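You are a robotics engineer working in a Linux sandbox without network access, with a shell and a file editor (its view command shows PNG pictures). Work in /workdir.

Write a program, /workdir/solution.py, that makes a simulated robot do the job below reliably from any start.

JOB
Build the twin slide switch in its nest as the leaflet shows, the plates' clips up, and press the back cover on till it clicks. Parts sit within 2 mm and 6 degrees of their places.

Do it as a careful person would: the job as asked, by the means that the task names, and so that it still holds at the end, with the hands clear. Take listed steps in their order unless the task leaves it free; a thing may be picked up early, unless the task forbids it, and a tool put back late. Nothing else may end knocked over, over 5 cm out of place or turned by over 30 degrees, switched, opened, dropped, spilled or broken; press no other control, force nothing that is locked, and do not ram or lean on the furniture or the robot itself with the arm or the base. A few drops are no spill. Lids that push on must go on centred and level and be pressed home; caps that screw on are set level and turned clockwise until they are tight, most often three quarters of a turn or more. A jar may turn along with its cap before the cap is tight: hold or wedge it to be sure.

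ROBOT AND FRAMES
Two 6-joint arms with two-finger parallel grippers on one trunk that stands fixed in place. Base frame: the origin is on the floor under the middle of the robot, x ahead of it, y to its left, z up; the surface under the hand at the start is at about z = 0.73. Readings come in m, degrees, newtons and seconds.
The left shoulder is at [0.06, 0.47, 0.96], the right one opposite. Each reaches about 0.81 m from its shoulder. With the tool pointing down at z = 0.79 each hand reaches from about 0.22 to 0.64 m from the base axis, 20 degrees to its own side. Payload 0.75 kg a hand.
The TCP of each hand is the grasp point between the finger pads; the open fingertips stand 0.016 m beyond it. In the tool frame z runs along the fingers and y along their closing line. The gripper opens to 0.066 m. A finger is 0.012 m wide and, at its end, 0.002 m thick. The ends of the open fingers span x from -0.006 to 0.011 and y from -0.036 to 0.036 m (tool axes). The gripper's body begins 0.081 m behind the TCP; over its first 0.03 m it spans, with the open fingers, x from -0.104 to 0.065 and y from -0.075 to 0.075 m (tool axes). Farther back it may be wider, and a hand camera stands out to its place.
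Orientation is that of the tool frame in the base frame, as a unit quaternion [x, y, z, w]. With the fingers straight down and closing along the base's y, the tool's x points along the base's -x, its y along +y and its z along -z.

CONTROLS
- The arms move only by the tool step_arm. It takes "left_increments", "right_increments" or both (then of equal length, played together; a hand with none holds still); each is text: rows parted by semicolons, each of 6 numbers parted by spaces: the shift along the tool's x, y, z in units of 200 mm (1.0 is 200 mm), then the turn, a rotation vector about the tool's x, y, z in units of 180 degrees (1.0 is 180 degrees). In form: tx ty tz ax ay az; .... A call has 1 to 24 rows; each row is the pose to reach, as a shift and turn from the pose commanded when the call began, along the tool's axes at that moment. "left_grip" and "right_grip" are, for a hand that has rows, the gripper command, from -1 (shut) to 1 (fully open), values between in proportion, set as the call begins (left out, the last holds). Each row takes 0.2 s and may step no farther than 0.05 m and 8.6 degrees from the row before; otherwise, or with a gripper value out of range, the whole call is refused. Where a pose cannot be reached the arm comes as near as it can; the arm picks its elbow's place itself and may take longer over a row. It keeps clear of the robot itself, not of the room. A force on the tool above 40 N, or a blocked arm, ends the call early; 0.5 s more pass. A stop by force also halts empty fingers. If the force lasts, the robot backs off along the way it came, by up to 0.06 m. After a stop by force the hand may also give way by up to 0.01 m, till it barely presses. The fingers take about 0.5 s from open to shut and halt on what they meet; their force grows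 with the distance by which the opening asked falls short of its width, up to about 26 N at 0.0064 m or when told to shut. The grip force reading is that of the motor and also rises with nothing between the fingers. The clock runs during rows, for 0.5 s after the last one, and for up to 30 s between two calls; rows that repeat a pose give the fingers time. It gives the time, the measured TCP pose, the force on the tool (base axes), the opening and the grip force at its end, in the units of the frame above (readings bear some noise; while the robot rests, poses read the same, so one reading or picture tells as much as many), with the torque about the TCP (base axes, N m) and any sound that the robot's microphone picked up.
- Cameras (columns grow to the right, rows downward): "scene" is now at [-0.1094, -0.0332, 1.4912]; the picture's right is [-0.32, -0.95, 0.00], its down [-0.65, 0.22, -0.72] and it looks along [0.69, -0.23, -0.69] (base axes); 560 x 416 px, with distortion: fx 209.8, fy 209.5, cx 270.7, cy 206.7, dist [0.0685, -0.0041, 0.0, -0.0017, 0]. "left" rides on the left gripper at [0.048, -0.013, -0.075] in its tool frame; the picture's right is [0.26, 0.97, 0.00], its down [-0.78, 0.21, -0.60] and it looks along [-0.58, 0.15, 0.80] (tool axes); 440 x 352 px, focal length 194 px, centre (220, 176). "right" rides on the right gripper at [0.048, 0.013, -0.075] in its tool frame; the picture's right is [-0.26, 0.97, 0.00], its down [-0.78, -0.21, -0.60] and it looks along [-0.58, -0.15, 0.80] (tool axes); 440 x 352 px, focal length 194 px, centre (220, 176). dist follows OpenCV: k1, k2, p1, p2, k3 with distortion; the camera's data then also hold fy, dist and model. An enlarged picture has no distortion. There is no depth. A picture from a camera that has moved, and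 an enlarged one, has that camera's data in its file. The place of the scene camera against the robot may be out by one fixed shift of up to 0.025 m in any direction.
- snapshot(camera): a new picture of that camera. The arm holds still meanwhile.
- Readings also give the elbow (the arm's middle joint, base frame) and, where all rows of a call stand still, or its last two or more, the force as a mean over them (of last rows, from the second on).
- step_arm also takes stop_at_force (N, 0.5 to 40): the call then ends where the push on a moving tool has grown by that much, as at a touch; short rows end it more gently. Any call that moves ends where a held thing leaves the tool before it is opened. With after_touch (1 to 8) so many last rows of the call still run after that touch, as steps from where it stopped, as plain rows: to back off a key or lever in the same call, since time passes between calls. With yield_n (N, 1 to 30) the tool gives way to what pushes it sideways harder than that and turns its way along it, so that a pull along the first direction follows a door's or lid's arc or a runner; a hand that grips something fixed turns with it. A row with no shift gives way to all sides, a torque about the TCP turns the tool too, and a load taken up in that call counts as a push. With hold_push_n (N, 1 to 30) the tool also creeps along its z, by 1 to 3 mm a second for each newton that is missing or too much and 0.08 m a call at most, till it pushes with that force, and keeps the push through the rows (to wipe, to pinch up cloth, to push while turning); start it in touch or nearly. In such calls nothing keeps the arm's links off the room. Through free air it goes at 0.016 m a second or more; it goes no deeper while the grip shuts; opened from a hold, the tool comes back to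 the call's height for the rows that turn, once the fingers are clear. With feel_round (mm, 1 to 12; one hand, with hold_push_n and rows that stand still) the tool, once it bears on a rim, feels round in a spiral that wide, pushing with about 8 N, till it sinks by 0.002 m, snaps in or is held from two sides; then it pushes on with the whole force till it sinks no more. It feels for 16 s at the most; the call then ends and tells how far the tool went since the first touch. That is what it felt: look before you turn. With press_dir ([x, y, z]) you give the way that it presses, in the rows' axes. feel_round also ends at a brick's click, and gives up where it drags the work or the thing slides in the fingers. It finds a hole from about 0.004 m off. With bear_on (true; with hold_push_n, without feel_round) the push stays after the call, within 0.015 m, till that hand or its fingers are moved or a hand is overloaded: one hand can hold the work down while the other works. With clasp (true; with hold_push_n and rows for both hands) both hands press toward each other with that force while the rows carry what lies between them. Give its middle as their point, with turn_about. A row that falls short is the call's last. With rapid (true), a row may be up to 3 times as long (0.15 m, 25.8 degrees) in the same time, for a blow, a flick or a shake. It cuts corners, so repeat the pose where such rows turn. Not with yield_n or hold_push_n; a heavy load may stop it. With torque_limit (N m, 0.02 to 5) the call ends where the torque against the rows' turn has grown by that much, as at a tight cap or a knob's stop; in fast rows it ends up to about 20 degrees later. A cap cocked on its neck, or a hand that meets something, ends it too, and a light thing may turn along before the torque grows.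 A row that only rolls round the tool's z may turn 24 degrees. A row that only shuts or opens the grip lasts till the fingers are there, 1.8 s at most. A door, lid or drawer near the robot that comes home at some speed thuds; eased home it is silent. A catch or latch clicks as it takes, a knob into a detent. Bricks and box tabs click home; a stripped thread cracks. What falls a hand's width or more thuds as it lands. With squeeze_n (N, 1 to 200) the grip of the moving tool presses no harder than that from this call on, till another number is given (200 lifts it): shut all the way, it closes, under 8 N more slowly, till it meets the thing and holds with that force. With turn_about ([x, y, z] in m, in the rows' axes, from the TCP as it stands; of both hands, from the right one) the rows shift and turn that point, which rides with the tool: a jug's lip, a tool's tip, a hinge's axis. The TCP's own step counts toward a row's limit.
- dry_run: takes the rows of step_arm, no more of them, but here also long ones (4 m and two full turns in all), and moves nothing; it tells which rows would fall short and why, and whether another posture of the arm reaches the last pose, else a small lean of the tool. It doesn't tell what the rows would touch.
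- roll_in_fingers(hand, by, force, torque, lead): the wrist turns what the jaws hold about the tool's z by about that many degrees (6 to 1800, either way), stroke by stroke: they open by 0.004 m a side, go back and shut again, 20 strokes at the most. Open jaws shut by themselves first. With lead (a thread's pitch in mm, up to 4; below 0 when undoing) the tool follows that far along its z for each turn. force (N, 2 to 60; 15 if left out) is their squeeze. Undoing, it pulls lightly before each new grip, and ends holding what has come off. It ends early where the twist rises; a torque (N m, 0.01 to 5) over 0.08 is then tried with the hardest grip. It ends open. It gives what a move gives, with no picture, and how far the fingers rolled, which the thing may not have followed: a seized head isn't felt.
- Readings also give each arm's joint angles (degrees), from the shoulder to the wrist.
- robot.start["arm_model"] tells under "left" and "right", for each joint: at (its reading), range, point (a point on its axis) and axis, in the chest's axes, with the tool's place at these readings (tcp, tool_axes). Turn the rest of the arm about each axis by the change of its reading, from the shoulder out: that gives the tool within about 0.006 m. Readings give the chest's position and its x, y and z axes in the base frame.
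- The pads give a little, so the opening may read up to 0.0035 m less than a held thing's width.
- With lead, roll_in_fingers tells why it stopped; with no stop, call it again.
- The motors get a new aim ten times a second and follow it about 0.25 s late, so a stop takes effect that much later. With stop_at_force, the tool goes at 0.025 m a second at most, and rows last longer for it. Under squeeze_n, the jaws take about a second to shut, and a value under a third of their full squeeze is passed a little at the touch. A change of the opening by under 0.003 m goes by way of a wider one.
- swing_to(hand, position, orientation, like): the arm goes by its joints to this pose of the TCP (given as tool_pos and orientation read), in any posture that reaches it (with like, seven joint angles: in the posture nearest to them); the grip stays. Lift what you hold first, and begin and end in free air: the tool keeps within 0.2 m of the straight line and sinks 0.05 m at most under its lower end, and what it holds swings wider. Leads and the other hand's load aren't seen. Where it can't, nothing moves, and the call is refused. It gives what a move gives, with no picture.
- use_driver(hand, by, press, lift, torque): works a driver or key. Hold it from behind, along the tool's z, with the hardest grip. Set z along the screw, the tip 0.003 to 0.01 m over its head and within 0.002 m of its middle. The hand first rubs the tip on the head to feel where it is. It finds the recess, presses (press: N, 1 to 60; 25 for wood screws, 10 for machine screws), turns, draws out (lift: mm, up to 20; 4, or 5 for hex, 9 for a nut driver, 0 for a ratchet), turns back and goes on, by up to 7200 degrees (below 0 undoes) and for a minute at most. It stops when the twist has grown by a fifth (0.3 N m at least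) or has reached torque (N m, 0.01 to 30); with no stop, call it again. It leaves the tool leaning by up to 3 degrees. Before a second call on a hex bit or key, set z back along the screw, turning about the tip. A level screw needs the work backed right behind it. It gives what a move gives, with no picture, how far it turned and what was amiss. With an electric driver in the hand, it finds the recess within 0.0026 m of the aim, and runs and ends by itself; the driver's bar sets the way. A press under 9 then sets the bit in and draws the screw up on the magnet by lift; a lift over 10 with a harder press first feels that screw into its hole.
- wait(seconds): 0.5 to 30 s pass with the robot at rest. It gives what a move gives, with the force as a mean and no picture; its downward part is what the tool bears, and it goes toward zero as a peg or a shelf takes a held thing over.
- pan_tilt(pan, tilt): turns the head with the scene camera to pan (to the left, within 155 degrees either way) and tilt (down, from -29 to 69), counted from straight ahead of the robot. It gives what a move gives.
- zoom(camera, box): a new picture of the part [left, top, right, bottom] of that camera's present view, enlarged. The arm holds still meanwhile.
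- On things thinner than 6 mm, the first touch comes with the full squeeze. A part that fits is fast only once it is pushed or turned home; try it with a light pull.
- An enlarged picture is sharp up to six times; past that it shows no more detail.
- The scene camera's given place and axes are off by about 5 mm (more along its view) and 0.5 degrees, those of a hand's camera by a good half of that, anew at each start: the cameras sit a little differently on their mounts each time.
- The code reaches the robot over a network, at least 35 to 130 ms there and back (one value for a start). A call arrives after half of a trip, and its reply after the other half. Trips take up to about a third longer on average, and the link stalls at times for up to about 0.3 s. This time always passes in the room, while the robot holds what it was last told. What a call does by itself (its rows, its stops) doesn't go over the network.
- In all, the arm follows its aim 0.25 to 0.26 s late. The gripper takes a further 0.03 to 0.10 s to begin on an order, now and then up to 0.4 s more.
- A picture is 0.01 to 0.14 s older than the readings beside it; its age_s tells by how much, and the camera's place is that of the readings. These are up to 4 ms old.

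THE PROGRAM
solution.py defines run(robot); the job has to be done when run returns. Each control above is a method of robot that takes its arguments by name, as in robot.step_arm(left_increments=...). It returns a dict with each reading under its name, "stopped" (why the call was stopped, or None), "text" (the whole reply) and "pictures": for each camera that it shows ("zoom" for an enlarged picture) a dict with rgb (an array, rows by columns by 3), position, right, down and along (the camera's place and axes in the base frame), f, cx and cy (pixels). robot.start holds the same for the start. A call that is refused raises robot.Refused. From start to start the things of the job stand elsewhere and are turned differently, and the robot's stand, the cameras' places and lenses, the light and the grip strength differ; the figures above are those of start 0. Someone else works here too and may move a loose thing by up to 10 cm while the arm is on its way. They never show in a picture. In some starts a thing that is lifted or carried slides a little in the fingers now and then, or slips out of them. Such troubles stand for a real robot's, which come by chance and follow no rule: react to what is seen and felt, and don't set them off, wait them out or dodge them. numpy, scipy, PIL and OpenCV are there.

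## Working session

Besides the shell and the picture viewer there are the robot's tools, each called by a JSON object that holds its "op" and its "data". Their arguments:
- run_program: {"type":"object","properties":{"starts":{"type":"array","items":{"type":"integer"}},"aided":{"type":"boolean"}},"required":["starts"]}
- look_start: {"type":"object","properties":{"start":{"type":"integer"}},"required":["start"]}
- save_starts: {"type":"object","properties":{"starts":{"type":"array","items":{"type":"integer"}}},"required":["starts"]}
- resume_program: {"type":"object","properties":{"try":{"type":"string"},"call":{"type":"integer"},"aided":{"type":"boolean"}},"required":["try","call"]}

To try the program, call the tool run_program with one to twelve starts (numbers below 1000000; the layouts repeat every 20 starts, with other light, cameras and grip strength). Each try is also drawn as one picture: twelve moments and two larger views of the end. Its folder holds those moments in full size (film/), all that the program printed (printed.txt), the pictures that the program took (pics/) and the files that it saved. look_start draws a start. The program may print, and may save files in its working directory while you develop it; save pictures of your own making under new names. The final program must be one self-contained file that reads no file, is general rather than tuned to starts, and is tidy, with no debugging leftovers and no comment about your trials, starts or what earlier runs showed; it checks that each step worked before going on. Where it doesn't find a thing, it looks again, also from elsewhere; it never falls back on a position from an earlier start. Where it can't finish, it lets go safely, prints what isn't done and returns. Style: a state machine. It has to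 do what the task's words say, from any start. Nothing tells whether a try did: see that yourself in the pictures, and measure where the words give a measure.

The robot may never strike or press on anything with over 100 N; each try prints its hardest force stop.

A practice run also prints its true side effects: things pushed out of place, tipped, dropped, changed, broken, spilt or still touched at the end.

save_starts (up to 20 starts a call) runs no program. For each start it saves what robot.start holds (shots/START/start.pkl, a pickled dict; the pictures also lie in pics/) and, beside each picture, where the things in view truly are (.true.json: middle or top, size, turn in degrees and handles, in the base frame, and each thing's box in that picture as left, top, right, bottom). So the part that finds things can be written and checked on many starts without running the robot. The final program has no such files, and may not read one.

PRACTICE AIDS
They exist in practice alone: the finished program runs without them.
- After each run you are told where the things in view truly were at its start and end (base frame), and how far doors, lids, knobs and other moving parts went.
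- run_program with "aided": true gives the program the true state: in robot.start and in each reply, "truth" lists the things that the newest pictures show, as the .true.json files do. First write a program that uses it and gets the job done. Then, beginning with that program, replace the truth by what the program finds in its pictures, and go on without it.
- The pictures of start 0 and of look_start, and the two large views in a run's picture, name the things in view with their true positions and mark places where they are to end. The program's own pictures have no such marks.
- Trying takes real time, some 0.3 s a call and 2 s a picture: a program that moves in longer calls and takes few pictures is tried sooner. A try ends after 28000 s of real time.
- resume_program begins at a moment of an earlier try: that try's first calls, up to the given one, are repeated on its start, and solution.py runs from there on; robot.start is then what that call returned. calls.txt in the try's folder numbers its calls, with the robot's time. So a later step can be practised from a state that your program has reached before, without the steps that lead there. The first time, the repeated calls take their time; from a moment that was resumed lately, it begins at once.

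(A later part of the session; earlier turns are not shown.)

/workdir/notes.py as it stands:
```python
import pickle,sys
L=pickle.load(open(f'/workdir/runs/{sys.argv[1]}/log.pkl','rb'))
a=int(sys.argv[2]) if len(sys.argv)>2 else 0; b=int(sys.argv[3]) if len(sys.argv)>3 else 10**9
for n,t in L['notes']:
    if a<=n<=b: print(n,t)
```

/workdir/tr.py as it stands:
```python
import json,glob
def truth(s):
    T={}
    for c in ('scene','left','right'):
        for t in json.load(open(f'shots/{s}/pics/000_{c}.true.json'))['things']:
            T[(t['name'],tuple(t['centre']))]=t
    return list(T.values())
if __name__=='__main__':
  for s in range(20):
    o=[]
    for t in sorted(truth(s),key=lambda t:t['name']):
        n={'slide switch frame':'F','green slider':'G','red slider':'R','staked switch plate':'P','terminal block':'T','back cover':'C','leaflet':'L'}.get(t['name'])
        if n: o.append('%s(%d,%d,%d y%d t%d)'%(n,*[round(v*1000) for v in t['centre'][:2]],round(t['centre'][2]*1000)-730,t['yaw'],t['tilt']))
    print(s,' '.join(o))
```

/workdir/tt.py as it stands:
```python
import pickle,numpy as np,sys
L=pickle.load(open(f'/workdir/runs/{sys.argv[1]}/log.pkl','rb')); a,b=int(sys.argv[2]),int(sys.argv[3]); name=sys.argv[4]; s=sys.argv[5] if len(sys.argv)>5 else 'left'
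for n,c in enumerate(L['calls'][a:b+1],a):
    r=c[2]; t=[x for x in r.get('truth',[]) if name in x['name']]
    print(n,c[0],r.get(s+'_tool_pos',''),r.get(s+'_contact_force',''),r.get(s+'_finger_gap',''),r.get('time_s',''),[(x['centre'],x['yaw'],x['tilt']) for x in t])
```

```bash
cd /workdir && python3 notes.py 025_start3 96 160 | cut -c1-200;  python3 tt.py 025_start3 112 160 cover right| cut -c1-200
```

```text
96 INSPECT t=174
98   fixture nest q 0.76 seen 0.94 spread [1.05 1.06 1.02 0.53 0.45 0.49]
98   learn right [ 0.46 -0.01  0.2   0.46 -0.09 -0.  ] chi 0 sd [0.71 0.71 0.68 0.8  0.93 0.43]
98     bias [ 0.86 -0.2  -0.11 -1.12 -0.34 -4.12] [8.33 1.88 0.02]
98     near 0.54 far 0.57 apart 0.45 [ 0.43 -0.34  1.37 -0.82  2.59  0.16]
98   SEATED frame q 0.54 [-0.61  0.43 -0.01  0.01  0.03 -0.06]
98 CHOOSE t=175
98   part back cover pick cost 2.9 right lean 15 (on part 15) width 59 open 66 q [ 52.  25. 124.  -4.  17.  15.]
98 APPROACH t=175
102   located q 0.83 (flat 0.83 slanted 0.83) [ 313.2 -161.6  742.6] yaw 138 tilt 0 spread [1.06 0.6  0.56]
102   pick cost 2.9 right lean 15 (on part 15) width 59 open 66 q [ 51.  25. 123.  -3.  18.  12.]
102 GRIP t=185
105     near 0.83 far 0.83 apart 0.01 [ 0.02 -0.   -0.02 -0.07 -0.1  -0.03]
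105   low look q 0.83 [ 0.35  0.19 -0.03 -0.03 -0.09 -0.04]
107   lower_to miss [-1.02 -1.44  0.27 -0.18  0.05  0.27] q [ 51.  25. 123.  -3.  18.  12.] travel [-0.25  3.94 -1.4   1.45 -0.93 -1.5 ]
109   gap 57.599999999999994 of 58.6
109 LIFT t=194
112     near 0.83 far 0.83 apart 0.01 [ 0.01 -0.   -0.01 -0.03  0.    0.05]
112   in hand q 0.83 moved [-0.08  0.   -0.01 -0.04 -0.23  0.31] gap 57.6
112 CARRY t=198
113 ALIGN t=204
115     near 0.82 far 0.82 apart 0.06 [ 0.08  0.01 -0.16 -0.18  0.15 -0.08]
115   in hand q 0.82 moved [ 0.01  0.03 -0.09 -0.03  0.17  0.03] gap 57.6
115   fixture nest q 0.45 seen 0.33 spread [1.03 1.03 1.02 0.48 0.43 0.47]
115   learn right [-5.67 -0.36 -0.74 -0.13  0.14 -0.01] chi 30 sd [0.75 0.78 1.23 4.44 2.85 1.04]
115     bias [ 1.    0.09 -0.53 -0.99  0.13 -4.18] [ 7.41  1.29 -0.08]
115   frame q 0.20 [-0.64  0.44 15.79  0.01  0.03 -0.06]
118   swing end [-0.55 -0.84 -0.99 -0.1   0.36  0.04]
119   lower_to miss [-0.35 -0.63 -1.09 -0.09  0.3   0.06] q [ 48.  60.  43. -11.  68.  56.] travel [ 0.25  3.34 -2.6  -0.79  0.76  0.6 ]
121     near 0.81 far 0.82 apart 0.04 [ 0.05  0.01 -0.12 -0.23  0.08 -0.04]
121   in hand q 0.81 moved [ 0.07 -0.01 -0.09 -0.03  0.07 -0.02] gap 57.6
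121   fixture nest q 0.45 seen 0.30 spread [1.02 1.03 1.04 0.48 0.43 0.46]
121   learn right [-0.93 -0.27  0.15  0.08  0.04 -0.02] chi 1 sd [0.73 0.77 0.97 2.48 1.85 0.66]
121     bias [ 1.03  0.13 -0.6  -0.99  0.19 -4.17] [ 7.19  1.09 -0.04]
121   frame q 0.27 [-0.62  0.44 15.79  0.01  0.03 -0.09]
121 INSERT t=212
123   lower_to miss [-0.49 -0.4   0.42 -0.32 -0.03  0.1 ] q [ 48.  61.  43. -11.  68.  56.] travel [-0.25  2.58 -1.2   0.79 -0.67 -0.6 ]
124   sink miss [ 0.7   1.02  3.02  0.12 -0.26  0.15]
124   FELT 15.1 [ 1.04 -0.69 15.11  0.   -0.07  0.2 ]
125 ALIGN t=218
127     near 0.81 far 0.81 apart 0.03 [ 0.02 -0.02 -0.02 -0.09  0.02  0.04]
127   in hand q 0.81 moved [ 0.02 -0.02 -0.02 -0.03  0.02  0.02] gap 57.6
127   fixture nest q 0.37 seen 0.33 spread [1.02 1.03 1.04 0.48 0.43 0.46]
127   learn right [ 4.18  0.31 -0.21 -0.21  0.01  0.45] chi 18 sd [0.77 0.79 0.96 2.74 1.43 0.68]
127     bias [ 0.87 -0.01 -0.39 -1.02 -0.09 -4.29] [ 7.57  1.71 -0.03]
127   frame q 0.29 [-0.58  0.47 15.79  0.01  0.03 -0.1 ]
130   swing end [-0.04 -0.59  0.25 -0.07 -0.06 -0.09]
131   lower_to miss [-0.05  0.31  0.15 -0.18 -0.15 -0.  ] q [ 49.  60.  43. -11.  68.  56.] travel [ 0.25  3.34 -2.6  -0.78  0.76  0.6 ]
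133     near 0.82 far 0.82 apart 0.02 [ 0.02  0.01 -0.05 -0.09  0.04 -0.01]
133   in hand q 0.82 moved [ 0.01  0.01 -0.05 -0.02  0.06  0.01] gap 57.6
133   fixture nest q 0.41 seen 0.35 spread [1.01 1.03 1.05 0.48 0.43 0.45]
133   learn right [ 1.33  0.21 -0.31 -0.18 -0.15 -0.08] chi 2 sd [0.73 0.78 0.84 2.25 0.79 0.63]
133     bias [ 0.85 -0.01 -0.39 -1.03 -0.13 -4.28] [ 7.84  1.78 -0.11]
133   frame q 0.63 [-0.57  0.48 15.79  0.01  0.03 -0.07]
133 INSERT t=226
135   lower_to miss [-0.32  0.18  2.04  0.04 -0.13  0.24] q [ 49.  60.  44. -11.  67.  56.] travel [-0.25  2.59 -1.2   0.79 -0.65 -0.6 ]
136   sink miss [-0.71 -0.12 -0.06  0.1  -0.01  0.2 ]
137   sink miss [ 0.    0.2   1.06  0.24 -0.19  0.18]
138   sink miss [-0.56 -0.26 -0.01 -0.3   0.    0.19]
139   sink miss [-0.52  0.49  0.21 -0.03  0.05  0.06]
140   sink miss [-0.16 -0.25  0.73 -0.11 -0.    0.01]
141   sink miss [ 0.7   0.74  3.96  0.25 -0.41  0.01]
141   FELT -0.7 [ 0.51 -0.15 -0.66  0.75  0.01  0.27]
144 INSPECT t=238
146   fixture nest q 0.41 seen 0.54 spread [1.04 1.04 1.04 0.48 0.42 0.45]
146   learn right [-3.09 -0.34  0.11 -0.02  0.03 -0.06] chi 10 sd [0.72 0.74 0.82 1.99 0.84 0.49]
146     bias [ 0.92  0.04 -0.46 -0.95  0.09 -4.3 ] [ 7.64  1.7  -0.12]
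146   frame q 0.07 [-0.63  0.65 15.79  0.01  0.03 -0.04]
146     near 0.31 far 0.74 apart 1.89 [-2.29 -0.17  0.14 -0.77  0.84  0.19]
146   SEATED back cover q 0.74 [ 0.29  3.71  0.05  0.85  0.76 -0.11]
146 CHOOSE t=239
146   part back cover pick cost 3.7 right lean 19 (on part 20) width 59 open 66 q [ 50.  59.  49. -16.  61.  61.]
146 APPROACH t=239
149   fixture nest q 0.31 seen 0.34 spread [1.03 1.06 1.04 0.47 0.4  0.45]
149   learn right [-7.79  0.14  0.02 -0.01 -0.04  0.2 ] chi 53 sd [0.79 0.8  1.21 3.59 1.15 0.59]
149   located q 0.54 (flat 0.35 slanted 0.54) [496.3 -25.4 764.1] yaw 91 tilt 1 spread [1.61 0.8  0.68]
149   pick cost 3.7 right lean 19 (on part 20) width 59 open 66 q [ 50.  59.  49. -16.  61.  61.]
149 GRIP t=244
152     near 0.75 far 0.76 apart 0.17 [ 0.35  0.1  -0.4   0.04 -0.36 -0.1 ]
152   low look q 0.75 [ 0.63  0.16 -0.09  0.19 -0.23  0.14]
154   lower_to miss [-1.32 -0.76  0.91 -0.41 -0.05  0.14] q [ 50.  59.  50. -17.  60.  61.] travel [-0.25  2.59 -1.2   0.79 -0.79 -0.6 ]
156   gap 57.5 of 58.6
156 LIFT t=253
159     near 0.79 far 0.81 apart 0.05 [-0.01  0.03  0.03 -0.39 -0.02  0.02]
159   in hand q 0.79 moved [-0.29  0.05  0.35 -0.39 -0.38  0.22] gap 57.5
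159 CARRY t=257
160 ALIGN t=260
112 zoom     [([0.305, -0.165, 0.799], 137.0, 0)]
113 step_arm [0.4877, -0.0354, 0.8116] [-10.2, -11.9, -1.6] 0.0576 204.2 [([0.488, -0.032, 0.799], 90.0, 0)]
114 wait [0.4879, -0.0353, 0.8119] [-8.8, -10.0, -2.0] 0.0576 205.4 [([0.488, -0.032, 0.799], 90.0, 0)]
115 zoom     [([0.488, -0.032, 0.799], 90.0, 0)]
116 step_arm [0.4923, -0.0347, 0.8091] [12.5, 14.5, -2.5] 0.0576 208.2 [([0.492, -0.031, 0.796], 90.0, 0)]
117 swing_to [0.4932, -0.0341, 0.8163] [20.2, 22.8, -3.9] 0.0576 209.1 [([0.493, -0.03, 0.804], 90.0, 2)]
118 swing_to [0.493, -0.0346, 0.7953] [-18.3, -21.0, 1.8] 0.0576 209.9 [([0.493, -0.031, 0.782], 90.0, 0)]
119 wait [0.4932, -0.0344, 0.7952] [-17.0, -20.0, 2.0] 0.0576 211.0 [([0.493, -0.031, 0.782], 90.0, 0)]
120 wait [0.4932, -0.0342, 0.7953] [-15.7, -17.9, 2.3] 0.0576 212.1 [([0.493, -0.03, 0.782], 90.0, 0)]
121 zoom     [([0.493, -0.03, 0.782], 90.0, 0)]
122 swing_to [0.4948, -0.0327, 0.8133] [19.9, 21.5, -4.0] 0.0576 214.5 [([0.495, -0.029, 0.801], 90.0, 2)]
123 swing_to [0.494, -0.034, 0.7932] [-17.5, -19.5, 2.3] 0.0576 215.4 [([0.494, -0.03, 0.78], 90.0, 1)]
124 swing_to [0.4952, -0.0326, 0.7925] [-19.0, -20.7, 4.0] 0.0576 216.1 [([0.495, -0.029, 0.78], 90.0, 1)]
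125 step_arm [0.4947, -0.0324, 0.813] [13.3, 16.7, 0.1] 0.0576 218.1 [([0.495, -0.029, 0.8], 90.0, 1)]
126 wait [0.4946, -0.0326, 0.8127] [13.6, 14.5, -0.7] 0.0576 219.4 [([0.495, -0.029, 0.8], 90.0, 1)]
127 zoom     [([0.495, -0.029, 0.8], 90.0, 1)]
128 step_arm [0.4918, -0.0337, 0.8115] [11.7, 14.2, -1.5] 0.0576 222.0 [([0.492, -0.03, 0.799], 90.0, 0)]
129 swing_to [0.4912, -0.0337, 0.8156] [19.8, 22.5, -3.5] 0.0576 222.8 [([0.491, -0.03, 0.803], 90.0, 2)]
130 swing_to [0.4917, -0.0342, 0.7957] [-18.1, -20.6, 1.0] 0.0576 223.7 [([0.492, -0.03, 0.783], 90.0, 1)]
131 wait [0.4917, -0.0333, 0.7956] [-16.8, -20.9, 1.1] 0.0576 224.8 [([0.492, -0.029, 0.783], 90.0, 1)]
132 wait [0.4918, -0.0331, 0.7957] [-16.0, -18.9, 1.4] 0.0576 225.8 [([0.492, -0.029, 0.783], 90.0, 1)]
133 zoom     [([0.492, -0.029, 0.783], 90.0, 1)]
134 swing_to [0.4917, -0.0334, 0.813] [17.5, 19.1, -5.5] 0.0576 227.5 [([0.492, -0.029, 0.8], 90.0, 1)]
135 swing_to [0.4903, -0.0336, 0.7946] [-10.0, -9.7, 3.2] 0.0576 228.3 [([0.49, -0.03, 0.782], 90.0, 1)]
136 swing_to [0.4899, -0.0339, 0.7892] [-17.7, -19.1, 2.6] 0.0576 229.1 [([0.49, -0.03, 0.776], 90.0, 0)]
137 swing_to [0.4906, -0.0336, 0.787] [-14.2, -15.1, 3.3] 0.0576 229.9 [([0.491, -0.03, 0.774], 90.0, 0)]
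138 swing_to [0.49, -0.0341, 0.7826] [-14.4, -17.4, 3.1] 0.0576 230.7 [([0.49, -0.03, 0.77], 90.0, 0)]
139 swing_to [0.49, -0.0334, 0.7795] [-19.4, -20.5, 3.0] 0.0576 231.4 [([0.49, -0.03, 0.767], 90.0, 0)]
140 swing_to [0.4903, -0.0342, 0.7767] [-16.8, -18.4, 3.4] 0.0576 232.2 [([0.49, -0.03, 0.764], 90.0, 1)]
141 swing_to [0.4911, -0.0333, 0.7766] [-6.2, -7.1, 5.3] 0.0576 233.0 [([0.491, -0.029, 0.764], 90.0, 0)]
142 swing_to [0.4911, -0.0333, 0.7769] [0.4, -0.2, -1.7] 0.0576 233.8 [([0.491, -0.029, 0.764], 90.0, 0)]
143 step_arm [0.4911, -0.0332, 0.7771] [-3.0, -4.1, -0.6] 0.0634 234.7 [([0.491, -0.029, 0.764], 90.0, 0)]
144 step_arm [0.4899, -0.0333, 0.8196] [-8.6, -8.6, -2.0] 0.0634 237.5 [([0.491, -0.029, 0.764], 90.0, 0)]
145 wait [0.4898, -0.0334, 0.8206] [-8.8, -10.1, -3.9] 0.0634 238.7 [([0.491, -0.029, 0.764], 90.0, 0)]
146 zoom     [([0.491, -0.029, 0.764], 90.0, 0)]
147 step_arm [0.4919, -0.0325, 0.8337] [-6.4, -7.8, -1.4] 0.0634 242.6 [([0.491, -0.029, 0.764], 90.0, 0)]
148 wait [0.4919, -0.0324, 0.8339] [-6.9, -9.3, -1.0] 0.0634 243.6 [([0.491, -0.029, 0.764], 90.0, 0)]
149 zoom     [([0.491, -0.029, 0.764], 90.0, 0)]
150 step_arm [0.4897, -0.0349, 0.795] [-4.2, -6.1, -0.9] 0.0634 247.6 [([0.491, -0.029, 0.764], 90.0, 0)]
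151 wait [0.4899, -0.0347, 0.7954] [-3.9, -4.7, -0.6] 0.0634 248.7 [([0.491, -0.029, 0.764], 90.0, 0)]
152 zoom     [([0.491, -0.029, 0.764], 90.0, 0)]
153 swing_to [0.4917, -0.0341, 0.798] [17.9, 21.4, -6.9] 0.0634 250.1 [([0.491, -0.029, 0.764], 90.0, 0)]
154 swing_to [0.4906, -0.0344, 0.7783] [-15.3, -16.9, 4.4] 0.0634 250.9 [([0.491, -0.029, 0.764], 90.0, 0)]
155 swing_to [0.4914, -0.0345, 0.7781] [2.9, 3.1, -1.8] 0.0634 251.7 [([0.491, -0.029, 0.764], 90.0, 0)]
156 step_arm [0.4913, -0.0346, 0.7767] [15.0, 18.1, -0.5] 0.0575 253.2 [([0.491, -0.03, 0.763], 90.0, 0)]
157 step_arm [0.4905, -0.0341, 0.8298] [4.0, 4.6, -1.3] 0.0575 256.1 [([0.49, -0.03, 0.815], 90.0, 0)]
158 wait [0.4905, -0.0341, 0.8299] [4.0, 5.3, -2.2] 0.0575 257.1 [([0.49, -0.03, 0.816], 90.0, 0)]
159 zoom     [([0.49, -0.03, 0.816], 90.0, 0)]
160 step_arm [0.4931, -0.0342, 0.8131] [6.4, 7.2, -2.6] 0.0575 259.7 [([0.493, -0.03, 0.799], 90.0, 0)]
```

```bash
cd /workdir && python3 tt.py 025_start10 141 158 cover | cut -c1-200; python3 notes.py 025_start14 19 130 | grep -E "learn|FELT|fixture" | cut -c1-150; python3 tt.py 025_start14 58 130 frame | grep swing | cut -c1-200 | awk 'NR%1==0' | grep "0.76\b\|0.759\|0.758\|0.757"
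```

```text
141 step_arm [0.4904, 0.0149, 0.8227] [-15.0, 18.7, -2.0] 0.0579 241.9 [([0.49, 0.018, 0.808], -90.0, 0)]
142 wait [0.4905, 0.0147, 0.8232] [-13.5, 17.3, -1.3] 0.0579 243.2 [([0.49, 0.018, 0.808], -90.0, 0)]
143 zoom     [([0.49, 0.018, 0.808], -90.0, 0)]
144 step_arm [0.4918, 0.0177, 0.8165] [-4.1, 6.6, -1.4] 0.0579 246.0 [([0.492, 0.021, 0.801], -90.0, 0)]
145 swing_to [0.4915, 0.0183, 0.8191] [19.4, -24.7, -3.1] 0.0579 246.9 [([0.491, 0.021, 0.804], -90.0, 1)]
146 swing_to [0.4919, 0.0173, 0.7981] [-15.9, 19.5, 2.7] 0.0579 247.8 [([0.491, 0.02, 0.783], -90.0, 0)]
147 wait [0.4922, 0.017, 0.7981] [-15.0, 18.1, 3.0] 0.0579 248.9 [([0.491, 0.02, 0.783], -90.0, 0)]
148 wait [0.4924, 0.0168, 0.7982] [-13.9, 16.5, 2.3] 0.0579 250.0 [([0.492, 0.02, 0.783], -90.0, 0)]
149 zoom     [([0.492, 0.02, 0.783], -90.0, 0)]
150 swing_to [0.4907, 0.018, 0.8159] [20.3, -23.3, -2.8] 0.0579 251.7 [([0.49, 0.021, 0.801], -90.0, 1)]
151 swing_to [0.4908, 0.017, 0.7952] [-17.7, 21.4, 2.1] 0.0579 252.6 [([0.491, 0.02, 0.78], -90.0, 0)]
152 swing_to [0.491, 0.0167, 0.793] [-11.3, 12.5, 2.7] 0.0579 253.4 [([0.491, 0.02, 0.778], -90.0, 0)]
153 swing_to [0.491, 0.0168, 0.788] [-16.6, 21.3, 2.9] 0.0579 254.3 [([0.49, 0.02, 0.773], -90.0, 0)]
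154 swing_to [0.4915, 0.0164, 0.7871] [-7.3, 8.0, 3.5] 0.0579 255.1 [([0.491, 0.019, 0.772], -90.0, 0)]
155 swing_to [0.4905, 0.0172, 0.7822] [-14.8, 18.2, 3.4] 0.0579 255.9 [([0.49, 0.02, 0.767], -90.0, 1)]
156 swing_to [0.491, 0.0169, 0.7789] [-16.1, 18.7, 4.7] 0.0579 256.7 [([0.49, 0.02, 0.764], -90.0, 1)]
157 swing_to [0.4918, 0.0161, 0.7786] [-17.8, 18.6, 6.1] 0.0579 257.5 [([0.491, 0.019, 0.764], -90.0, 1)]
158 swing_to [0.4917, 0.016, 0.7787] [-8.1, 10.3, -0.6] 0.0579 258.3 [([0.491, 0.019, 0.764], -90.0, 1)]
23   fixture nest q 0.70 seen 0.97 spread [19.02 18.95  8.28  1.8   1.83  3.7 ]
23   learn left [ 0.48  0.99  2.54 -1.64 -0.78  0.2 ] chi 2 sd [6.   6.   0.77 0.72 0.53 3.01]
26   fixture holder q 0.86 seen 1.00 spread [8.52 8.29 1.28 0.79 0.66 3.41]
26   learn left [-1.59  0.91  1.25  0.08 -0.27  0.01] chi 1 sd [6.   6.   0.84 1.24 0.71 3.01]
32   fixture nest q 0.61 seen 0.96 spread [18.06 17.74  9.05  1.77  1.89  2.13]
32   learn right [ 3.51  6.19 -1.48 -2.81 -2.44  3.12] chi 4 sd [0.72 0.71 0.7  0.81 0.56 0.47]
35   fixture rack q 0.70 seen 0.97 spread [6.23 6.09 1.35 0.82 0.67 3.04]
35   learn right [ 1.2   0.12 -0.19 -1.69  0.24 -0.1 ] chi 3 sd [6.   6.   0.87 0.85 0.83 3.01]
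55   fixture nest q 0.55 seen 0.28 spread [4.55 4.47 1.32 0.79 0.54 1.35]
55   learn left [ 1.04 -0.15 -1.   -0.29  0.24 -0.28] chi 1 sd [0.72 0.79 0.71 1.5  1.02 0.54]
61   fixture nest q 0.62 seen 0.34 spread [1.13 1.18 1.06 0.6  0.45 0.61]
61   learn left [-0.25  0.42 -0.48 -0.41  0.3  -0.  ] chi 1 sd [0.72 0.74 0.65 0.76 0.93 0.47]
65   FELT 3.2 [ 1.21  0.47  3.25  0.06 -0.45  0.2 ]
68   fixture nest q 0.56 seen 0.30 spread [1.03 1.06 1.02 0.52 0.44 0.52]
68   learn left [ 0.16 -0.18  0.15 -0.12  0.07 -0.08] chi 0 sd [0.72 0.78 0.69 1.43 0.96 0.52]
74   fixture nest q 0.61 seen 0.34 spread [1.01 1.04 1.02 0.5  0.42 0.49]
74   learn left [ 0.23  0.06 -0.11 -0.34  0.2   0.01] chi 0 sd [0.72 0.75 0.66 0.79 0.93 0.48]
78   FELT 2.9 [ 1.    0.87  2.95 -0.03 -0.25  0.2 ]
81   fixture nest q 0.59 seen 0.33 spread [1.01 1.03 1.02 0.47 0.42 0.47]
81   learn left [-0.17  0.05 -0.04 -0.14  0.08 -0.07] chi 0 sd [0.71 0.77 0.68 1.16 0.96 0.51]
87   fixture nest q 0.62 seen 0.35 spread [1.   1.03 1.02 0.46 0.41 0.46]
87   learn left [ 0.09  0.11  0.01 -0.29  0.14  0.02] chi 0 sd [0.71 0.74 0.65 0.76 0.88 0.47]
91   FELT 2.4 [ 1.04  0.43  2.44 -0.17 -0.17 -0.09]
94   fixture nest q 0.58 seen 0.33 spread [1.01 1.03 1.02 0.44 0.41 0.46]
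94   learn left [ 0.22 -0.12 -0.02 -0.14  0.08  0.04] chi 0 sd [0.71 0.8  0.71 1.4  1.06 0.56]
100   fixture nest q 0.61 seen 0.33 spread [1.   1.02 1.02 0.44 0.4  0.45]
100   learn left [-0.2   0.14 -0.21 -0.25  0.13 -0.03] chi 0 sd [0.72 0.74 0.65 0.75 0.91 0.47]
104   FELT 2.3 [ 0.56 -0.12  2.26  0.07 -0.31  0.11]
107   fixture nest q 0.55 seen 0.29 spread [1.01 1.03 1.02 0.42 0.4  0.45]
107   learn left [ 0.15  0.12  0.27 -0.13  0.06 -0.11] chi 0 sd [0.72 0.79 0.7  1.64 0.98 0.53]
113   fixture nest q 0.62 seen 0.34 spread [1.   1.02 1.02 0.42 0.39 0.45]
113   learn left [-0.21  0.02 -0.27 -0.22  0.21 -0.04] chi 0 sd [0.71 0.74 0.65 0.75 0.9  0.47]
117   FELT 2.0 [ 2.29  0.28  2.03 -0.08 -0.19 -0.13]
120   fixture nest q 0.56 seen 0.31 spread [1.01 1.03 1.02 0.41 0.39 0.44]
120   learn left [ 0.36  0.02  0.21 -0.04 -0.02  0.03] chi 0 sd [0.72 0.8  0.69 1.64 1.01 0.54]
126   fixture nest q 0.62 seen 0.34 spread [1.   1.02 1.02 0.41 0.38 0.44]
126   learn left [-0.31  0.1  -0.03 -0.26  0.17 -0.01] chi 0 sd [0.71 0.74 0.65 0.73 0.87 0.46]
130   FELT 2.0 [-1.21 -0.08  1.96 -0.14  0.2   0.15]
63 swing_to [0.4852, 0.0243, 0.7712] [-14.4, 17.5, 4.2] 0.0535 115.4 [([0.49, 0.02, 0.76], -90.0, 5)]
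64 swing_to [0.4859, 0.0227, 0.7703] [-18.1, 22.7, 5.7] 0.0535 116.2 [([0.491, 0.019, 0.759], -90.0, 6)]
65 swing_to [0.4859, 0.0227, 0.7703] [-8.1, 7.5, 7.7] 0.0535 117.0 [([0.491, 0.019, 0.759], -90.0, 6)]
76 swing_to [0.4847, 0.0241, 0.7716] [-13.9, 17.5, 3.6] 0.0535 129.5 [([0.49, 0.021, 0.76], -90.0, 5)]
77 swing_to [0.4853, 0.0233, 0.7701] [-13.4, 17.7, 5.7] 0.0535 130.2 [([0.49, 0.02, 0.759], -90.0, 5)]
78 swing_to [0.4861, 0.0229, 0.7701] [-16.8, 20.5, 7.7] 0.0537 131.0 [([0.491, 0.019, 0.759], -90.0, 5)]
90 swing_to [0.4859, 0.0231, 0.7703] [-16.6, 19.7, 3.9] 0.0538 144.6 [([0.491, 0.019, 0.759], -90.0, 5)]
91 swing_to [0.4859, 0.0228, 0.7697] [-18.1, 21.4, 9.1] 0.0538 145.4 [([0.491, 0.019, 0.759], -90.0, 4)]
103 swing_to [0.4849, 0.0237, 0.7696] [-14.2, 18.7, 3.2] 0.0538 158.5 [([0.49, 0.02, 0.759], -90.0, 4)]
104 swing_to [0.4854, 0.0233, 0.7696] [-14.3, 18.4, 6.5] 0.0538 159.3 [([0.49, 0.019, 0.759], -90.0, 4)]
116 swing_to [0.4855, 0.0231, 0.7697] [-14.7, 18.4, 4.8] 0.0538 172.4 [([0.49, 0.019, 0.759], -90.0, 4)]
117 swing_to [0.486, 0.0215, 0.7694] [-18.3, 21.2, 7.1] 0.0538 173.2 [([0.491, 0.018, 0.758], -90.0, 4)]
129 swing_to [0.4854, 0.0243, 0.7698] [-9.9, 11.5, 4.2] 0.0534 186.2 [([0.49, 0.021, 0.759], -90.0, 3)]
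130 swing_to [0.4854, 0.0247, 0.7691] [-12.4, 17.1, 6.5] 0.0534 187.0 [([0.49, 0.021, 0.758], -90.0, 3)]
```

```bash
cd /workdir && cat big.py; cat d2.py; cat ev.py | head -80
```

```text
# python3 big.py RUN tag [tag..] : large overlay of the last fit of each shape
from d2 import *
run=sys.argv[1]; L=pickle.load(open(f'runs/{run}/log.pkl','rb'))
def sh(n): return Fingers(n[1]) if isinstance(n,tuple) else globals()[n]
Zs=dict(zip([n for n,c in enumerate(L['calls']) if c[0]=='zoom'],zooms(run)))
ims=[]; W=int(os.environ.get('W',800)); G=float(os.environ.get('G',1.3))
for tag in map(int,sys.argv[2:]):
    pic=load(Zs[tag]); fits={str(r['shape']):r for r in L['fits'] if r['tag']==tag} if not os.environ.get('RAW') else {}
    im=(255*(pic.rgb/255.)**(1/G)).astype(np.uint8); s=W/im.shape[1]; im=cv2.resize(im,None,fx=s,fy=s,interpolation=cv2.INTER_CUBIC); txt=str(tag)
    for k,r in enumerate(fits.values()):
        pic.pose=r['cam']; others=[(sh(n),T) for n,T in r['others']]
        P,E,w,_=edges_in_view(pic,sh(r['shape']),r['pose'],others)
        for p in pic.pixels(apply(r['pose'],P)):
            cv2.circle(im,tuple((((p+.5)*s-.5)*16).astype(int)),12,[(255,0,255),(255,0,0),(0,255,255),(255,255,0)][k%4],-1,cv2.LINE_AA,4)
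        txt+=' %s%.2f'%(str(r['shape'])[:2],r['q'])
    cv2.putText(im,txt,(3,14),0,.45,(0,0,0),3); cv2.putText(im,txt,(3,14),0,.45,(255,255,255),1); ims.append(im)
if os.path.exists('/tmp/m.png'): os.remove('/tmp/m.png')
sheet(ims,min(len(ims),int(os.environ.get('C',1700//W))))
import os
def dbg(*a): pass
for _f in ('p1_base','p2_shapes','p3_vision','p4_arm','p5_plan','p6_job'):
    if os.path.exists(f'/workdir/src/{_f}.py'): exec(compile(open(f'/workdir/src/{_f}.py').read(),_f,'exec'))
import json,glob,pickle,time,sys
from PIL import Image
np.set_printoptions(precision=2, suppress=True, linewidth=200)
def raw(f):
    p=json.load(open(f[:-4]+'.json')); p['rgb']=np.array(Image.open(f).convert('RGB')); return p
def load(f): return Picture(raw(f))
def zooms(run):
    fs=sorted(glob.glob(f'/workdir/runs/{run}/pics/*zoom.png'),key=lambda f:int(f.split('/')[-1].split('_')[0])); p=f'/workdir/runs/{run}/log.pkl'
    return fs[-sum(c[0]=='zoom' for c in pickle.load(open(p,'rb'))['calls']):] if os.path.exists(p) else fs
class Stub:
    def __init__(s,run):
        s.L=pickle.load(open(f'/workdir/runs/{run}/log.pkl','rb')); s.start=dict(s.L['calls'][0][2],pictures={c:raw(f'/workdir/runs/{run}/pics/000_{c}.png') for c in('left','right','scene')})
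def draw(pic,items,scale=1.0,gain=1.3,text='',others=()):
    im=cv2.resize((255*(pic.rgb/255.)**(1/gain)).astype(np.uint8),None,fx=scale,fy=scale,interpolation=cv2.INTER_CUBIC)
    for k,(sh,T) in enumerate(items):
        P,E,w,_=edges_in_view(pic,sh,T,[o for j,o in enumerate(items) if j!=k]+list(others))
        for p,ww in zip(pic.pixels(apply(T,P)),w):
            cv2.circle(im,tuple((((p+.5)*scale-.5)*16).astype(int)),10,[(255,0,255),(255,255,0),(0,80,255)][k%3] if ww==1 else (0,255,255),-1,cv2.LINE_AA,4)
    cv2.putText(im,text,(3,14),0,.45,(0,0,0),3); cv2.putText(im,text,(3,14),0,.45,(255,255,255),1)
    return im
def sheet(ims,cols=3,out='/tmp/m.png'):
    h=max(i.shape[0] for i in ims); w=max(i.shape[1] for i in ims)
    M=np.zeros((h*((len(ims)+cols-1)//cols),w*cols,3),np.uint8)
    for k,i in enumerate(ims): M[k//cols*h:k//cols*h+i.shape[0],k%cols*w:k%cols*w+i.shape[1]]=i
    Image.fromarray(M).save(out)
def tint(pic):
    cols={'green':(0,255,0),'red':(255,0,0),'brown':(200,130,0),'dark':(0,0,255),'pale':(255,255,255),'mat':(0,70,40)}
    return np.clip(sum(pic.colour(k)[...,None]*np.array(c) for k,c in cols.items()),0,255).astype(np.uint8)
exec(open('/workdir/tr.py').read().split('if __name')[0])
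# offline cases: every hand picture of the nest, with priors and truth
from d2 import *
NAMES={'FRAME':'frame','SLIDER':'slider','PLATE':'plate','TERMINAL':'terminal','COVER':'cover'}
def sh(n): return Fingers(n[1]) if isinstance(n,tuple) else globals()[n]
def cases(run):
    L=pickle.load(open(f'runs/{run}/log.pkl','rb'))
    Zs=dict(zip([n for n,c in enumerate(L['calls']) if c[0]=='zoom'],zooms(run)))
    states=[(n,name) for n,name,_ in L['states']]
    lift=None
    for tag in Zs:
        if L['calls'][tag][1]['camera']=='scene': continue
        F=[r for r in L['fits'] if r['tag']==tag]
        state=[s for n,s in states if n<tag][-1]
        truth=L['calls'][tag][2].get('truth',[])
        c=dict(run=run,tag=tag,file=Zs[tag],state=state,fits=F,truth=truth,side=L['calls'][tag][1]['camera'])
        if state=='lift': lift=c
        c['lift']=lift
        yield c
def nest_truth(run):
    L=pickle.load(open(f'runs/{run}/log.pkl','rb'))
    ys=[t['centre'][1] for t in L['calls'][-1][2].get('truth',[]) if t['name']=='slide switch frame']
    return None
def true_near(c,name,guess):
    T=[t for t in c['truth'] if NAMES[name] in t['name']]
    return min(T,key=lambda t:norm(np.array(t['centre'])-guess)) if T else None
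```

```bash
cd /workdir && python3 notes.py 025_start14 35 66 | cut -c1-220; python3 tt.py 025_start14 44 66 frame | cut -c1-200
```

```text
35   fixture rack q 0.70 seen 0.97 spread [6.23 6.09 1.35 0.82 0.67 3.04]
35   learn right [ 1.2   0.12 -0.19 -1.69  0.24 -0.1 ] chi 3 sd [6.   6.   0.87 0.85 0.83 3.01]
35     bias [ 0.41  0.01  0.09 -3.26  0.68 -1.71] [-0.41 14.1   0.03]
35 CHOOSE t=64
35   part frame pick cost 7.9 left lean 26 (on part 25) width 54 open 66 q [-26.  63.  49. -27.  60. -90.]
35 APPROACH t=64
41   located q 0.80 (flat 0.80 slanted 0.80) [572.6 130.8 741.2] yaw 164 tilt 0 spread [1.42 0.73 0.82]
41   pick cost 7.9 left lean 26 (on part 25) width 54 open 66 q [-26.  63.  49. -27.  60. -89.]
41 GRIP t=82
44     near 0.71 far 0.72 apart 0.01 [-0.    0.   -0.01  0.06 -0.05  0.  ]
44   low look q 0.71 [ 0.27  0.06  0.18  0.06 -0.04 -0.03]
46   lower_to miss [-0.12 -0.05  0.01  0.1  -0.01  0.03] q [-26.  63.  49. -27.  60. -90.] travel [-0.25  2.74 -1.6   0.76 -0.76 -0.6 ]
48   gap 53.5 of 54.0
48 LIFT t=91
51     near 0.54 far 0.74 apart 0.49 [-0.12 -0.02  0.29 -5.   -0.08 -1.7 ]
51   in hand q 0.54 moved [ 0.81  0.26  0.61 -0.42  0.05  0.89] gap 53.5
51 CARRY t=95
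53 ALIGN t=105
55     near 0.56 far 0.74 apart 0.47 [-0.34  0.07  0.54 -4.67  0.18 -1.7 ]
55   in hand q 0.56 moved [-0.11 -0.    0.04 -0.09 -0.29  0.13] gap 53.5
55   fixture nest q 0.55 seen 0.28 spread [4.55 4.47 1.32 0.79 0.54 1.35]
55   learn left [ 1.04 -0.15 -1.   -0.29  0.24 -0.28] chi 1 sd [0.72 0.79 0.71 1.5  1.02 0.54]
55     bias [ 0.1  -0.02 -0.28 -0.49 -0.94  0.16] [-2.48  5.16  0.1 ]
58   swing end [-0.16  0.47 -0.72  0.09 -0.12  0.21]
59   lower_to miss [ 0.07  0.16 -1.1   0.07 -0.03 -0.16] q [-53.  59.  53.  25.  57. 114.] travel [ 0.25  2.57 -1.2  -0.75 -0.86  0.6 ]
61     near 0.57 far 0.74 apart 0.45 [-0.19  0.11  0.46 -4.56  0.06 -1.88]
61   in hand q 0.57 moved [-0.13 -0.02  0.11 -0.07  0.11  0.15] gap 53.5
61   fixture nest q 0.62 seen 0.34 spread [1.13 1.18 1.06 0.6  0.45 0.61]
61   learn left [-0.25  0.42 -0.48 -0.41  0.3  -0.  ] chi 1 sd [0.72 0.74 0.65 0.76 0.93 0.47]
61     bias [ 0.07  0.   -0.27 -0.6  -1.03  0.11] [-2.15  6.06  0.11]
61 INSERT t=112
63   lower_to miss [-0.25  0.53  0.11 -0.1  -0.12  0.01] q [-53.  59.  53.  25.  57. 114.] travel [ 0.25  2.65 -1.4  -0.8  -0.69  0.6 ]
64   sink miss [ 0.46 -1.08  2.05 -0.39 -0.21  0.14]
65   sink miss [ 0.47 -1.09  4.88 -0.45 -0.25  0.29]
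65   FELT 3.2 [ 1.21  0.47  3.25  0.06 -0.45  0.2 ]
66 ALIGN t=119
44 zoom     [([0.571, 0.126, 0.74], 164.0, 0)]
45 swing_to [0.5704, 0.1347, 0.773] [24.2, -11.9, -6.6] 0.0658 88.3 [([0.571, 0.126, 0.74], 164.0, 0)]
46 swing_to [0.5719, 0.1347, 0.7506] [-19.8, 10.1, 4.7] 0.0658 89.2 [([0.571, 0.126, 0.74], 164.0, 0)]
47 swing_to [0.5721, 0.1345, 0.7502] [0.8, 0.1, -1.9] 0.0658 90.0 [([0.571, 0.126, 0.74], 164.0, 0)]
48 step_arm [0.5727, 0.1345, 0.7513] [15.4, -8.3, 0.5] 0.0535 91.4 [([0.572, 0.125, 0.741], 166.0, 1)]
49 step_arm [0.5714, 0.1347, 0.8025] [18.7, -9.2, -2.9] 0.0535 94.3 [([0.57, 0.125, 0.793], 166.0, 1)]
50 wait [0.5711, 0.1347, 0.8021] [18.6, -8.3, -2.7] 0.0535 95.3 [([0.57, 0.125, 0.792], 166.0, 1)]
51 zoom     [([0.57, 0.125, 0.792], 166.0, 1)]
52 step_arm [0.5054, 0.072, 0.8617] [16.9, -16.1, -0.8] 0.0535 101.4 [([0.507, 0.071, 0.849], 0.0, 34)]
53 step_arm [0.4863, 0.0255, 0.793] [-9.8, 13.6, -0.7] 0.0535 105.1 [([0.491, 0.022, 0.782], -91.0, 5)]
54 wait [0.4867, 0.0251, 0.7943] [-9.6, 13.5, -0.1] 0.0535 106.3 [([0.492, 0.021, 0.783], -91.0, 5)]
55 zoom     [([0.492, 0.021, 0.783], -91.0, 5)]
56 step_arm [0.4847, 0.024, 0.792] [4.2, -4.7, -1.6] 0.0535 108.8 [([0.49, 0.02, 0.781], -90.0, 5)]
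57 swing_to [0.4847, 0.0251, 0.7943] [15.6, -21.4, -5.2] 0.0535 109.6 [([0.49, 0.021, 0.784], -90.0, 6)]
58 swing_to [0.485, 0.0247, 0.7729] [-13.2, 16.9, 4.6] 0.0535 110.5 [([0.49, 0.021, 0.762], -90.0, 5)]
59 wait [0.4852, 0.0244, 0.7725] [-11.3, 15.9, 3.1] 0.0535 111.5 [([0.49, 0.021, 0.761], -91.0, 5)]
60 wait [0.4854, 0.0243, 0.7726] [-11.3, 14.7, 2.7] 0.0535 112.5 [([0.49, 0.021, 0.761], -91.0, 5)]
61 zoom     [([0.49, 0.021, 0.761], -91.0, 5)]
62 swing_to [0.4859, 0.0228, 0.7925] [13.3, -18.7, -6.0] 0.0535 114.6 [([0.491, 0.019, 0.782], -90.0, 6)]
63 swing_to [0.4852, 0.0243, 0.7712] [-14.4, 17.5, 4.2] 0.0535 115.4 [([0.49, 0.02, 0.76], -90.0, 5)]
64 swing_to [0.4859, 0.0227, 0.7703] [-18.1, 22.7, 5.7] 0.0535 116.2 [([0.491, 0.019, 0.759], -90.0, 6)]
65 swing_to [0.4859, 0.0227, 0.7703] [-8.1, 7.5, 7.7] 0.0535 117.0 [([0.491, 0.019, 0.759], -90.0, 6)]
66 step_arm [0.4864, 0.022, 0.7918] [5.2, -7.0, -2.8] 0.0535 118.9 [([0.491, 0.018, 0.781], -90.0, 6)]
```

```bash
cd /workdir && python3 tt.py 025_start10 105 124 cover right | cut -c1-200; python3 tt.py 025_start3 44 62 frame left | cut -c1-200;  python3 notes.py 025_start3 35 62 | cut -c1-220
```

```text
105 zoom     [([0.56, -0.28, 0.742], -71.0, 0)]
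106 swing_to [0.562, -0.2805, 0.7805] [18.7, 6.2, -4.5] 0.0663 178.7 [([0.56, -0.28, 0.742], -71.0, 0)]
107 swing_to [0.5611, -0.2802, 0.7572] [-14.9, -4.8, 4.5] 0.0663 179.7 [([0.56, -0.28, 0.742], -71.0, 0)]
108 swing_to [0.5618, -0.2805, 0.7573] [12.8, 3.4, -2.2] 0.0663 180.5 [([0.56, -0.28, 0.742], -71.0, 0)]
109 step_arm [0.5609, -0.2803, 0.7569] [7.7, 3.6, 0.1] 0.0577 182.0 [([0.558, -0.28, 0.743], -71.0, 0)]
110 step_arm [0.5607, -0.2803, 0.8126] [1.0, 0.3, -1.3] 0.0577 185.0 [([0.558, -0.28, 0.798], -71.0, 0)]
111 wait [0.5608, -0.2803, 0.8127] [0.9, 1.0, -1.3] 0.0577 186.1 [([0.558, -0.28, 0.798], -71.0, 0)]
112 zoom     [([0.558, -0.28, 0.798], -71.0, 0)]
113 step_arm [0.3211, -0.0073, 0.7848] [-8.9, -18.1, 1.8] 0.0577 192.5 [([0.318, -0.002, 0.77], -150.0, 0)]
114 step_arm [0.3209, -0.0063, 0.7846] [2.0, 5.5, -1.8] 0.0577 193.2 [([0.318, -0.001, 0.77], -150.0, 1)]
115 wait [0.3209, -0.0063, 0.7847] [3.6, 7.4, -0.9] 0.0577 194.5 [([0.318, -0.001, 0.77], -150.0, 1)]
116 zoom     [([0.318, -0.001, 0.77], -150.0, 1)]
117 swing_to [0.3215, -0.007, 0.7843] [9.5, 18.9, -4.6] 0.0577 195.9 [([0.318, -0.001, 0.77], -150.0, 2)]
118 swing_to [0.3218, -0.0069, 0.7611] [-7.5, -16.1, 3.5] 0.0577 196.8 [([0.318, -0.002, 0.747], -150.0, 1)]
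119 swing_to [0.3223, -0.0058, 0.759] [-4.3, -10.2, 3.6] 0.0577 197.6 [([0.319, 0.0, 0.745], -150.0, 1)]
120 swing_to [0.3222, -0.0057, 0.7574] [-5.8, -10.9, 5.8] 0.0577 198.5 [([0.319, 0.0, 0.743], -150.0, 1)]
121 swing_to [0.3225, -0.0054, 0.7574] [-7.9, -15.6, 10.0] 0.0577 199.4 [([0.319, 0.0, 0.743], -150.0, 1)]
122 swing_to [0.3227, -0.0052, 0.7577] [-3.6, -7.3, -3.1] 0.0577 200.3 [([0.319, 0.0, 0.743], -150.0, 1)]
123 step_arm [0.3228, -0.0046, 0.7575] [5.4, 11.8, -1.4] 0.0658 201.3 [([0.319, 0.0, 0.742], -150.0, 0)]
124 step_arm [0.323, -0.004, 0.8034] [3.9, 6.2, -1.5] 0.0658 203.9 [([0.319, 0.0, 0.742], -150.0, 0)]
44 zoom     [([0.59, 0.296, 0.74], -119.0, 0)]
45 swing_to [0.5929, 0.2945, 0.7744] [22.7, -7.0, -4.4] 0.0659 88.6 [([0.59, 0.296, 0.74], -119.0, 0)]
46 swing_to [0.5937, 0.2939, 0.7526] [-14.6, 3.9, 4.1] 0.0659 89.5 [([0.59, 0.296, 0.74], -119.0, 0)]
47 swing_to [0.5933, 0.2944, 0.7528] [-5.0, 1.5, -1.4] 0.0659 90.2 [([0.59, 0.296, 0.74], -119.0, 0)]
48 step_arm [0.594, 0.294, 0.7536] [-3.7, 2.1, 0.1] 0.0528 91.7 [([0.591, 0.296, 0.741], -120.0, 0)]
49 step_arm [0.5934, 0.294, 0.8085] [8.9, -4.1, -1.5] 0.0528 94.6 [([0.59, 0.296, 0.796], -120.0, 0)]
50 wait [0.5934, 0.294, 0.8085] [9.8, -4.7, -1.5] 0.0528 95.7 [([0.59, 0.296, 0.796], -120.0, 0)]
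51 zoom     [([0.59, 0.296, 0.796], -120.0, 0)]
52 step_arm [0.324, -0.0087, 0.7816] [-2.2, 4.4, -2.7] 0.0528 101.8 [([0.323, -0.005, 0.763], 179.0, 1)]
53 wait [0.324, -0.0088, 0.7817] [-0.8, 1.7, -2.0] 0.0528 102.9 [([0.323, -0.005, 0.763], 179.0, 1)]
54 zoom     [([0.323, -0.005, 0.763], 179.0, 1)]
55 swing_to [0.3233, -0.0067, 0.7862] [10.1, -18.3, -4.1] 0.0528 104.6 [([0.322, -0.003, 0.768], 179.0, 1)]
56 swing_to [0.3245, -0.0082, 0.7638] [-8.9, 14.9, 2.3] 0.0528 105.4 [([0.324, -0.005, 0.745], 179.0, 1)]
57 swing_to [0.3247, -0.0079, 0.7614] [-7.0, 11.5, 2.8] 0.0528 106.2 [([0.324, -0.005, 0.742], 179.0, 1)]
58 swing_to [0.325, -0.0083, 0.7601] [-8.2, 13.8, 6.3] 0.0528 107.0 [([0.324, -0.005, 0.741], 179.0, 1)]
59 swing_to [0.326, -0.0104, 0.7601] [-8.9, 15.6, 9.1] 0.0528 107.8 [([0.325, -0.007, 0.741], 179.0, 1)]
60 swing_to [0.3262, -0.0102, 0.7603] [-2.8, 5.9, -2.0] 0.0528 108.5 [([0.325, -0.007, 0.742], 179.0, 1)]
61 step_arm [0.3265, -0.0106, 0.7603] [0.3, -0.9, -1.3] 0.0662 109.3 [([0.326, -0.007, 0.74], 179.0, 0)]
62 step_arm [0.327, -0.0114, 0.8055] [4.6, -9.4, -1.1] 0.0662 112.0 [([0.326, -0.007, 0.74], 179.0, 0)]
35   fixture rack q 0.74 seen 1.00 spread [6.24 6.09 1.28 0.78 0.62 3.03]
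35   learn right [ 1.26 -2.28 -0.2  -0.94  1.19 -1.36] chi 3 sd [6.   6.   0.93 1.48 0.87 3.01]
35     bias [ 0.52 -0.09 -0.15 -0.79 -0.04 -4.54] [ 6.99  3.57 -0.01]
35 CHOOSE t=64
35   part frame pick cost 4.9 left lean 0 (on part 0) width 54 open 66 q [-18.  58.  55.   1.  67.  12.]
35 APPROACH t=64
41   located q 0.79 (flat 0.79 slanted 0.79) [597.4 301.  741.2] yaw 62 tilt 0 spread [1.18 0.81 0.66]
41   pick cost 4.9 left lean 0 (on part 0) width 54 open 66 q [-18.  58.  55.   1.  67.   9.]
41 GRIP t=82
44     near 0.69 far 0.68 apart 0.06 [-0.03  0.02  0.25  0.25  0.16 -0.03]
44   low look q 0.69 [-0.15 -0.53  0.36  0.33 -0.04 -0.1 ]
46   lower_to miss [ 0.37 -0.03  0.82  0.19 -0.05  0.01] q [-19.  58.  55.   1.  67.   9.] travel [ 0.25  2.83 -1.4  -0.76 -0.73  0.6 ]
48   gap 52.8 of 54.0
48 LIFT t=92
51     near 0.64 far 0.65 apart 0.08 [-0.08  0.04  0.11 -0.51  0.05  0.03]
51   in hand q 0.64 moved [-0.42  0.19 -0.04 -0.1   0.22  0.17] gap 52.8
51 CARRY t=96
52 SET_DOWN t=102
54     near 0.31 far 0.64 apart 1.73 [-0.36  0.    6.31 -0.2  -0.06 -0.2 ]
54   in hand q 0.64 moved [ 0.22  0.01  6.39 -0.18  0.02 -0.23] gap 52.8
56   lower_to miss [ 0.54 -0.24 -0.17 -0.25  0.04  0.  ] q [-61.  53.  63.   0.  64.  29.] travel [ 0.25  2.8  -1.2  -0.75 -0.77  0.6 ]
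57   sink miss [ 0.75  0.04  0.62 -0.22  0.01 -0.02]
58   sink miss [ 1.06 -0.38  2.53 -0.36 -0.22 -0.02]
59   sink miss [ 2.08 -2.53  5.73 -0.83 -0.45  0.31]
59   FELT bench at 1.7
62 CHOOSE t=112
62   part frame pick cost 0.8 right lean 20 (on part 20) width 54 open 66 q [ 55.  43.  89.  22.  33. 134.]
62 APPROACH t=112
```

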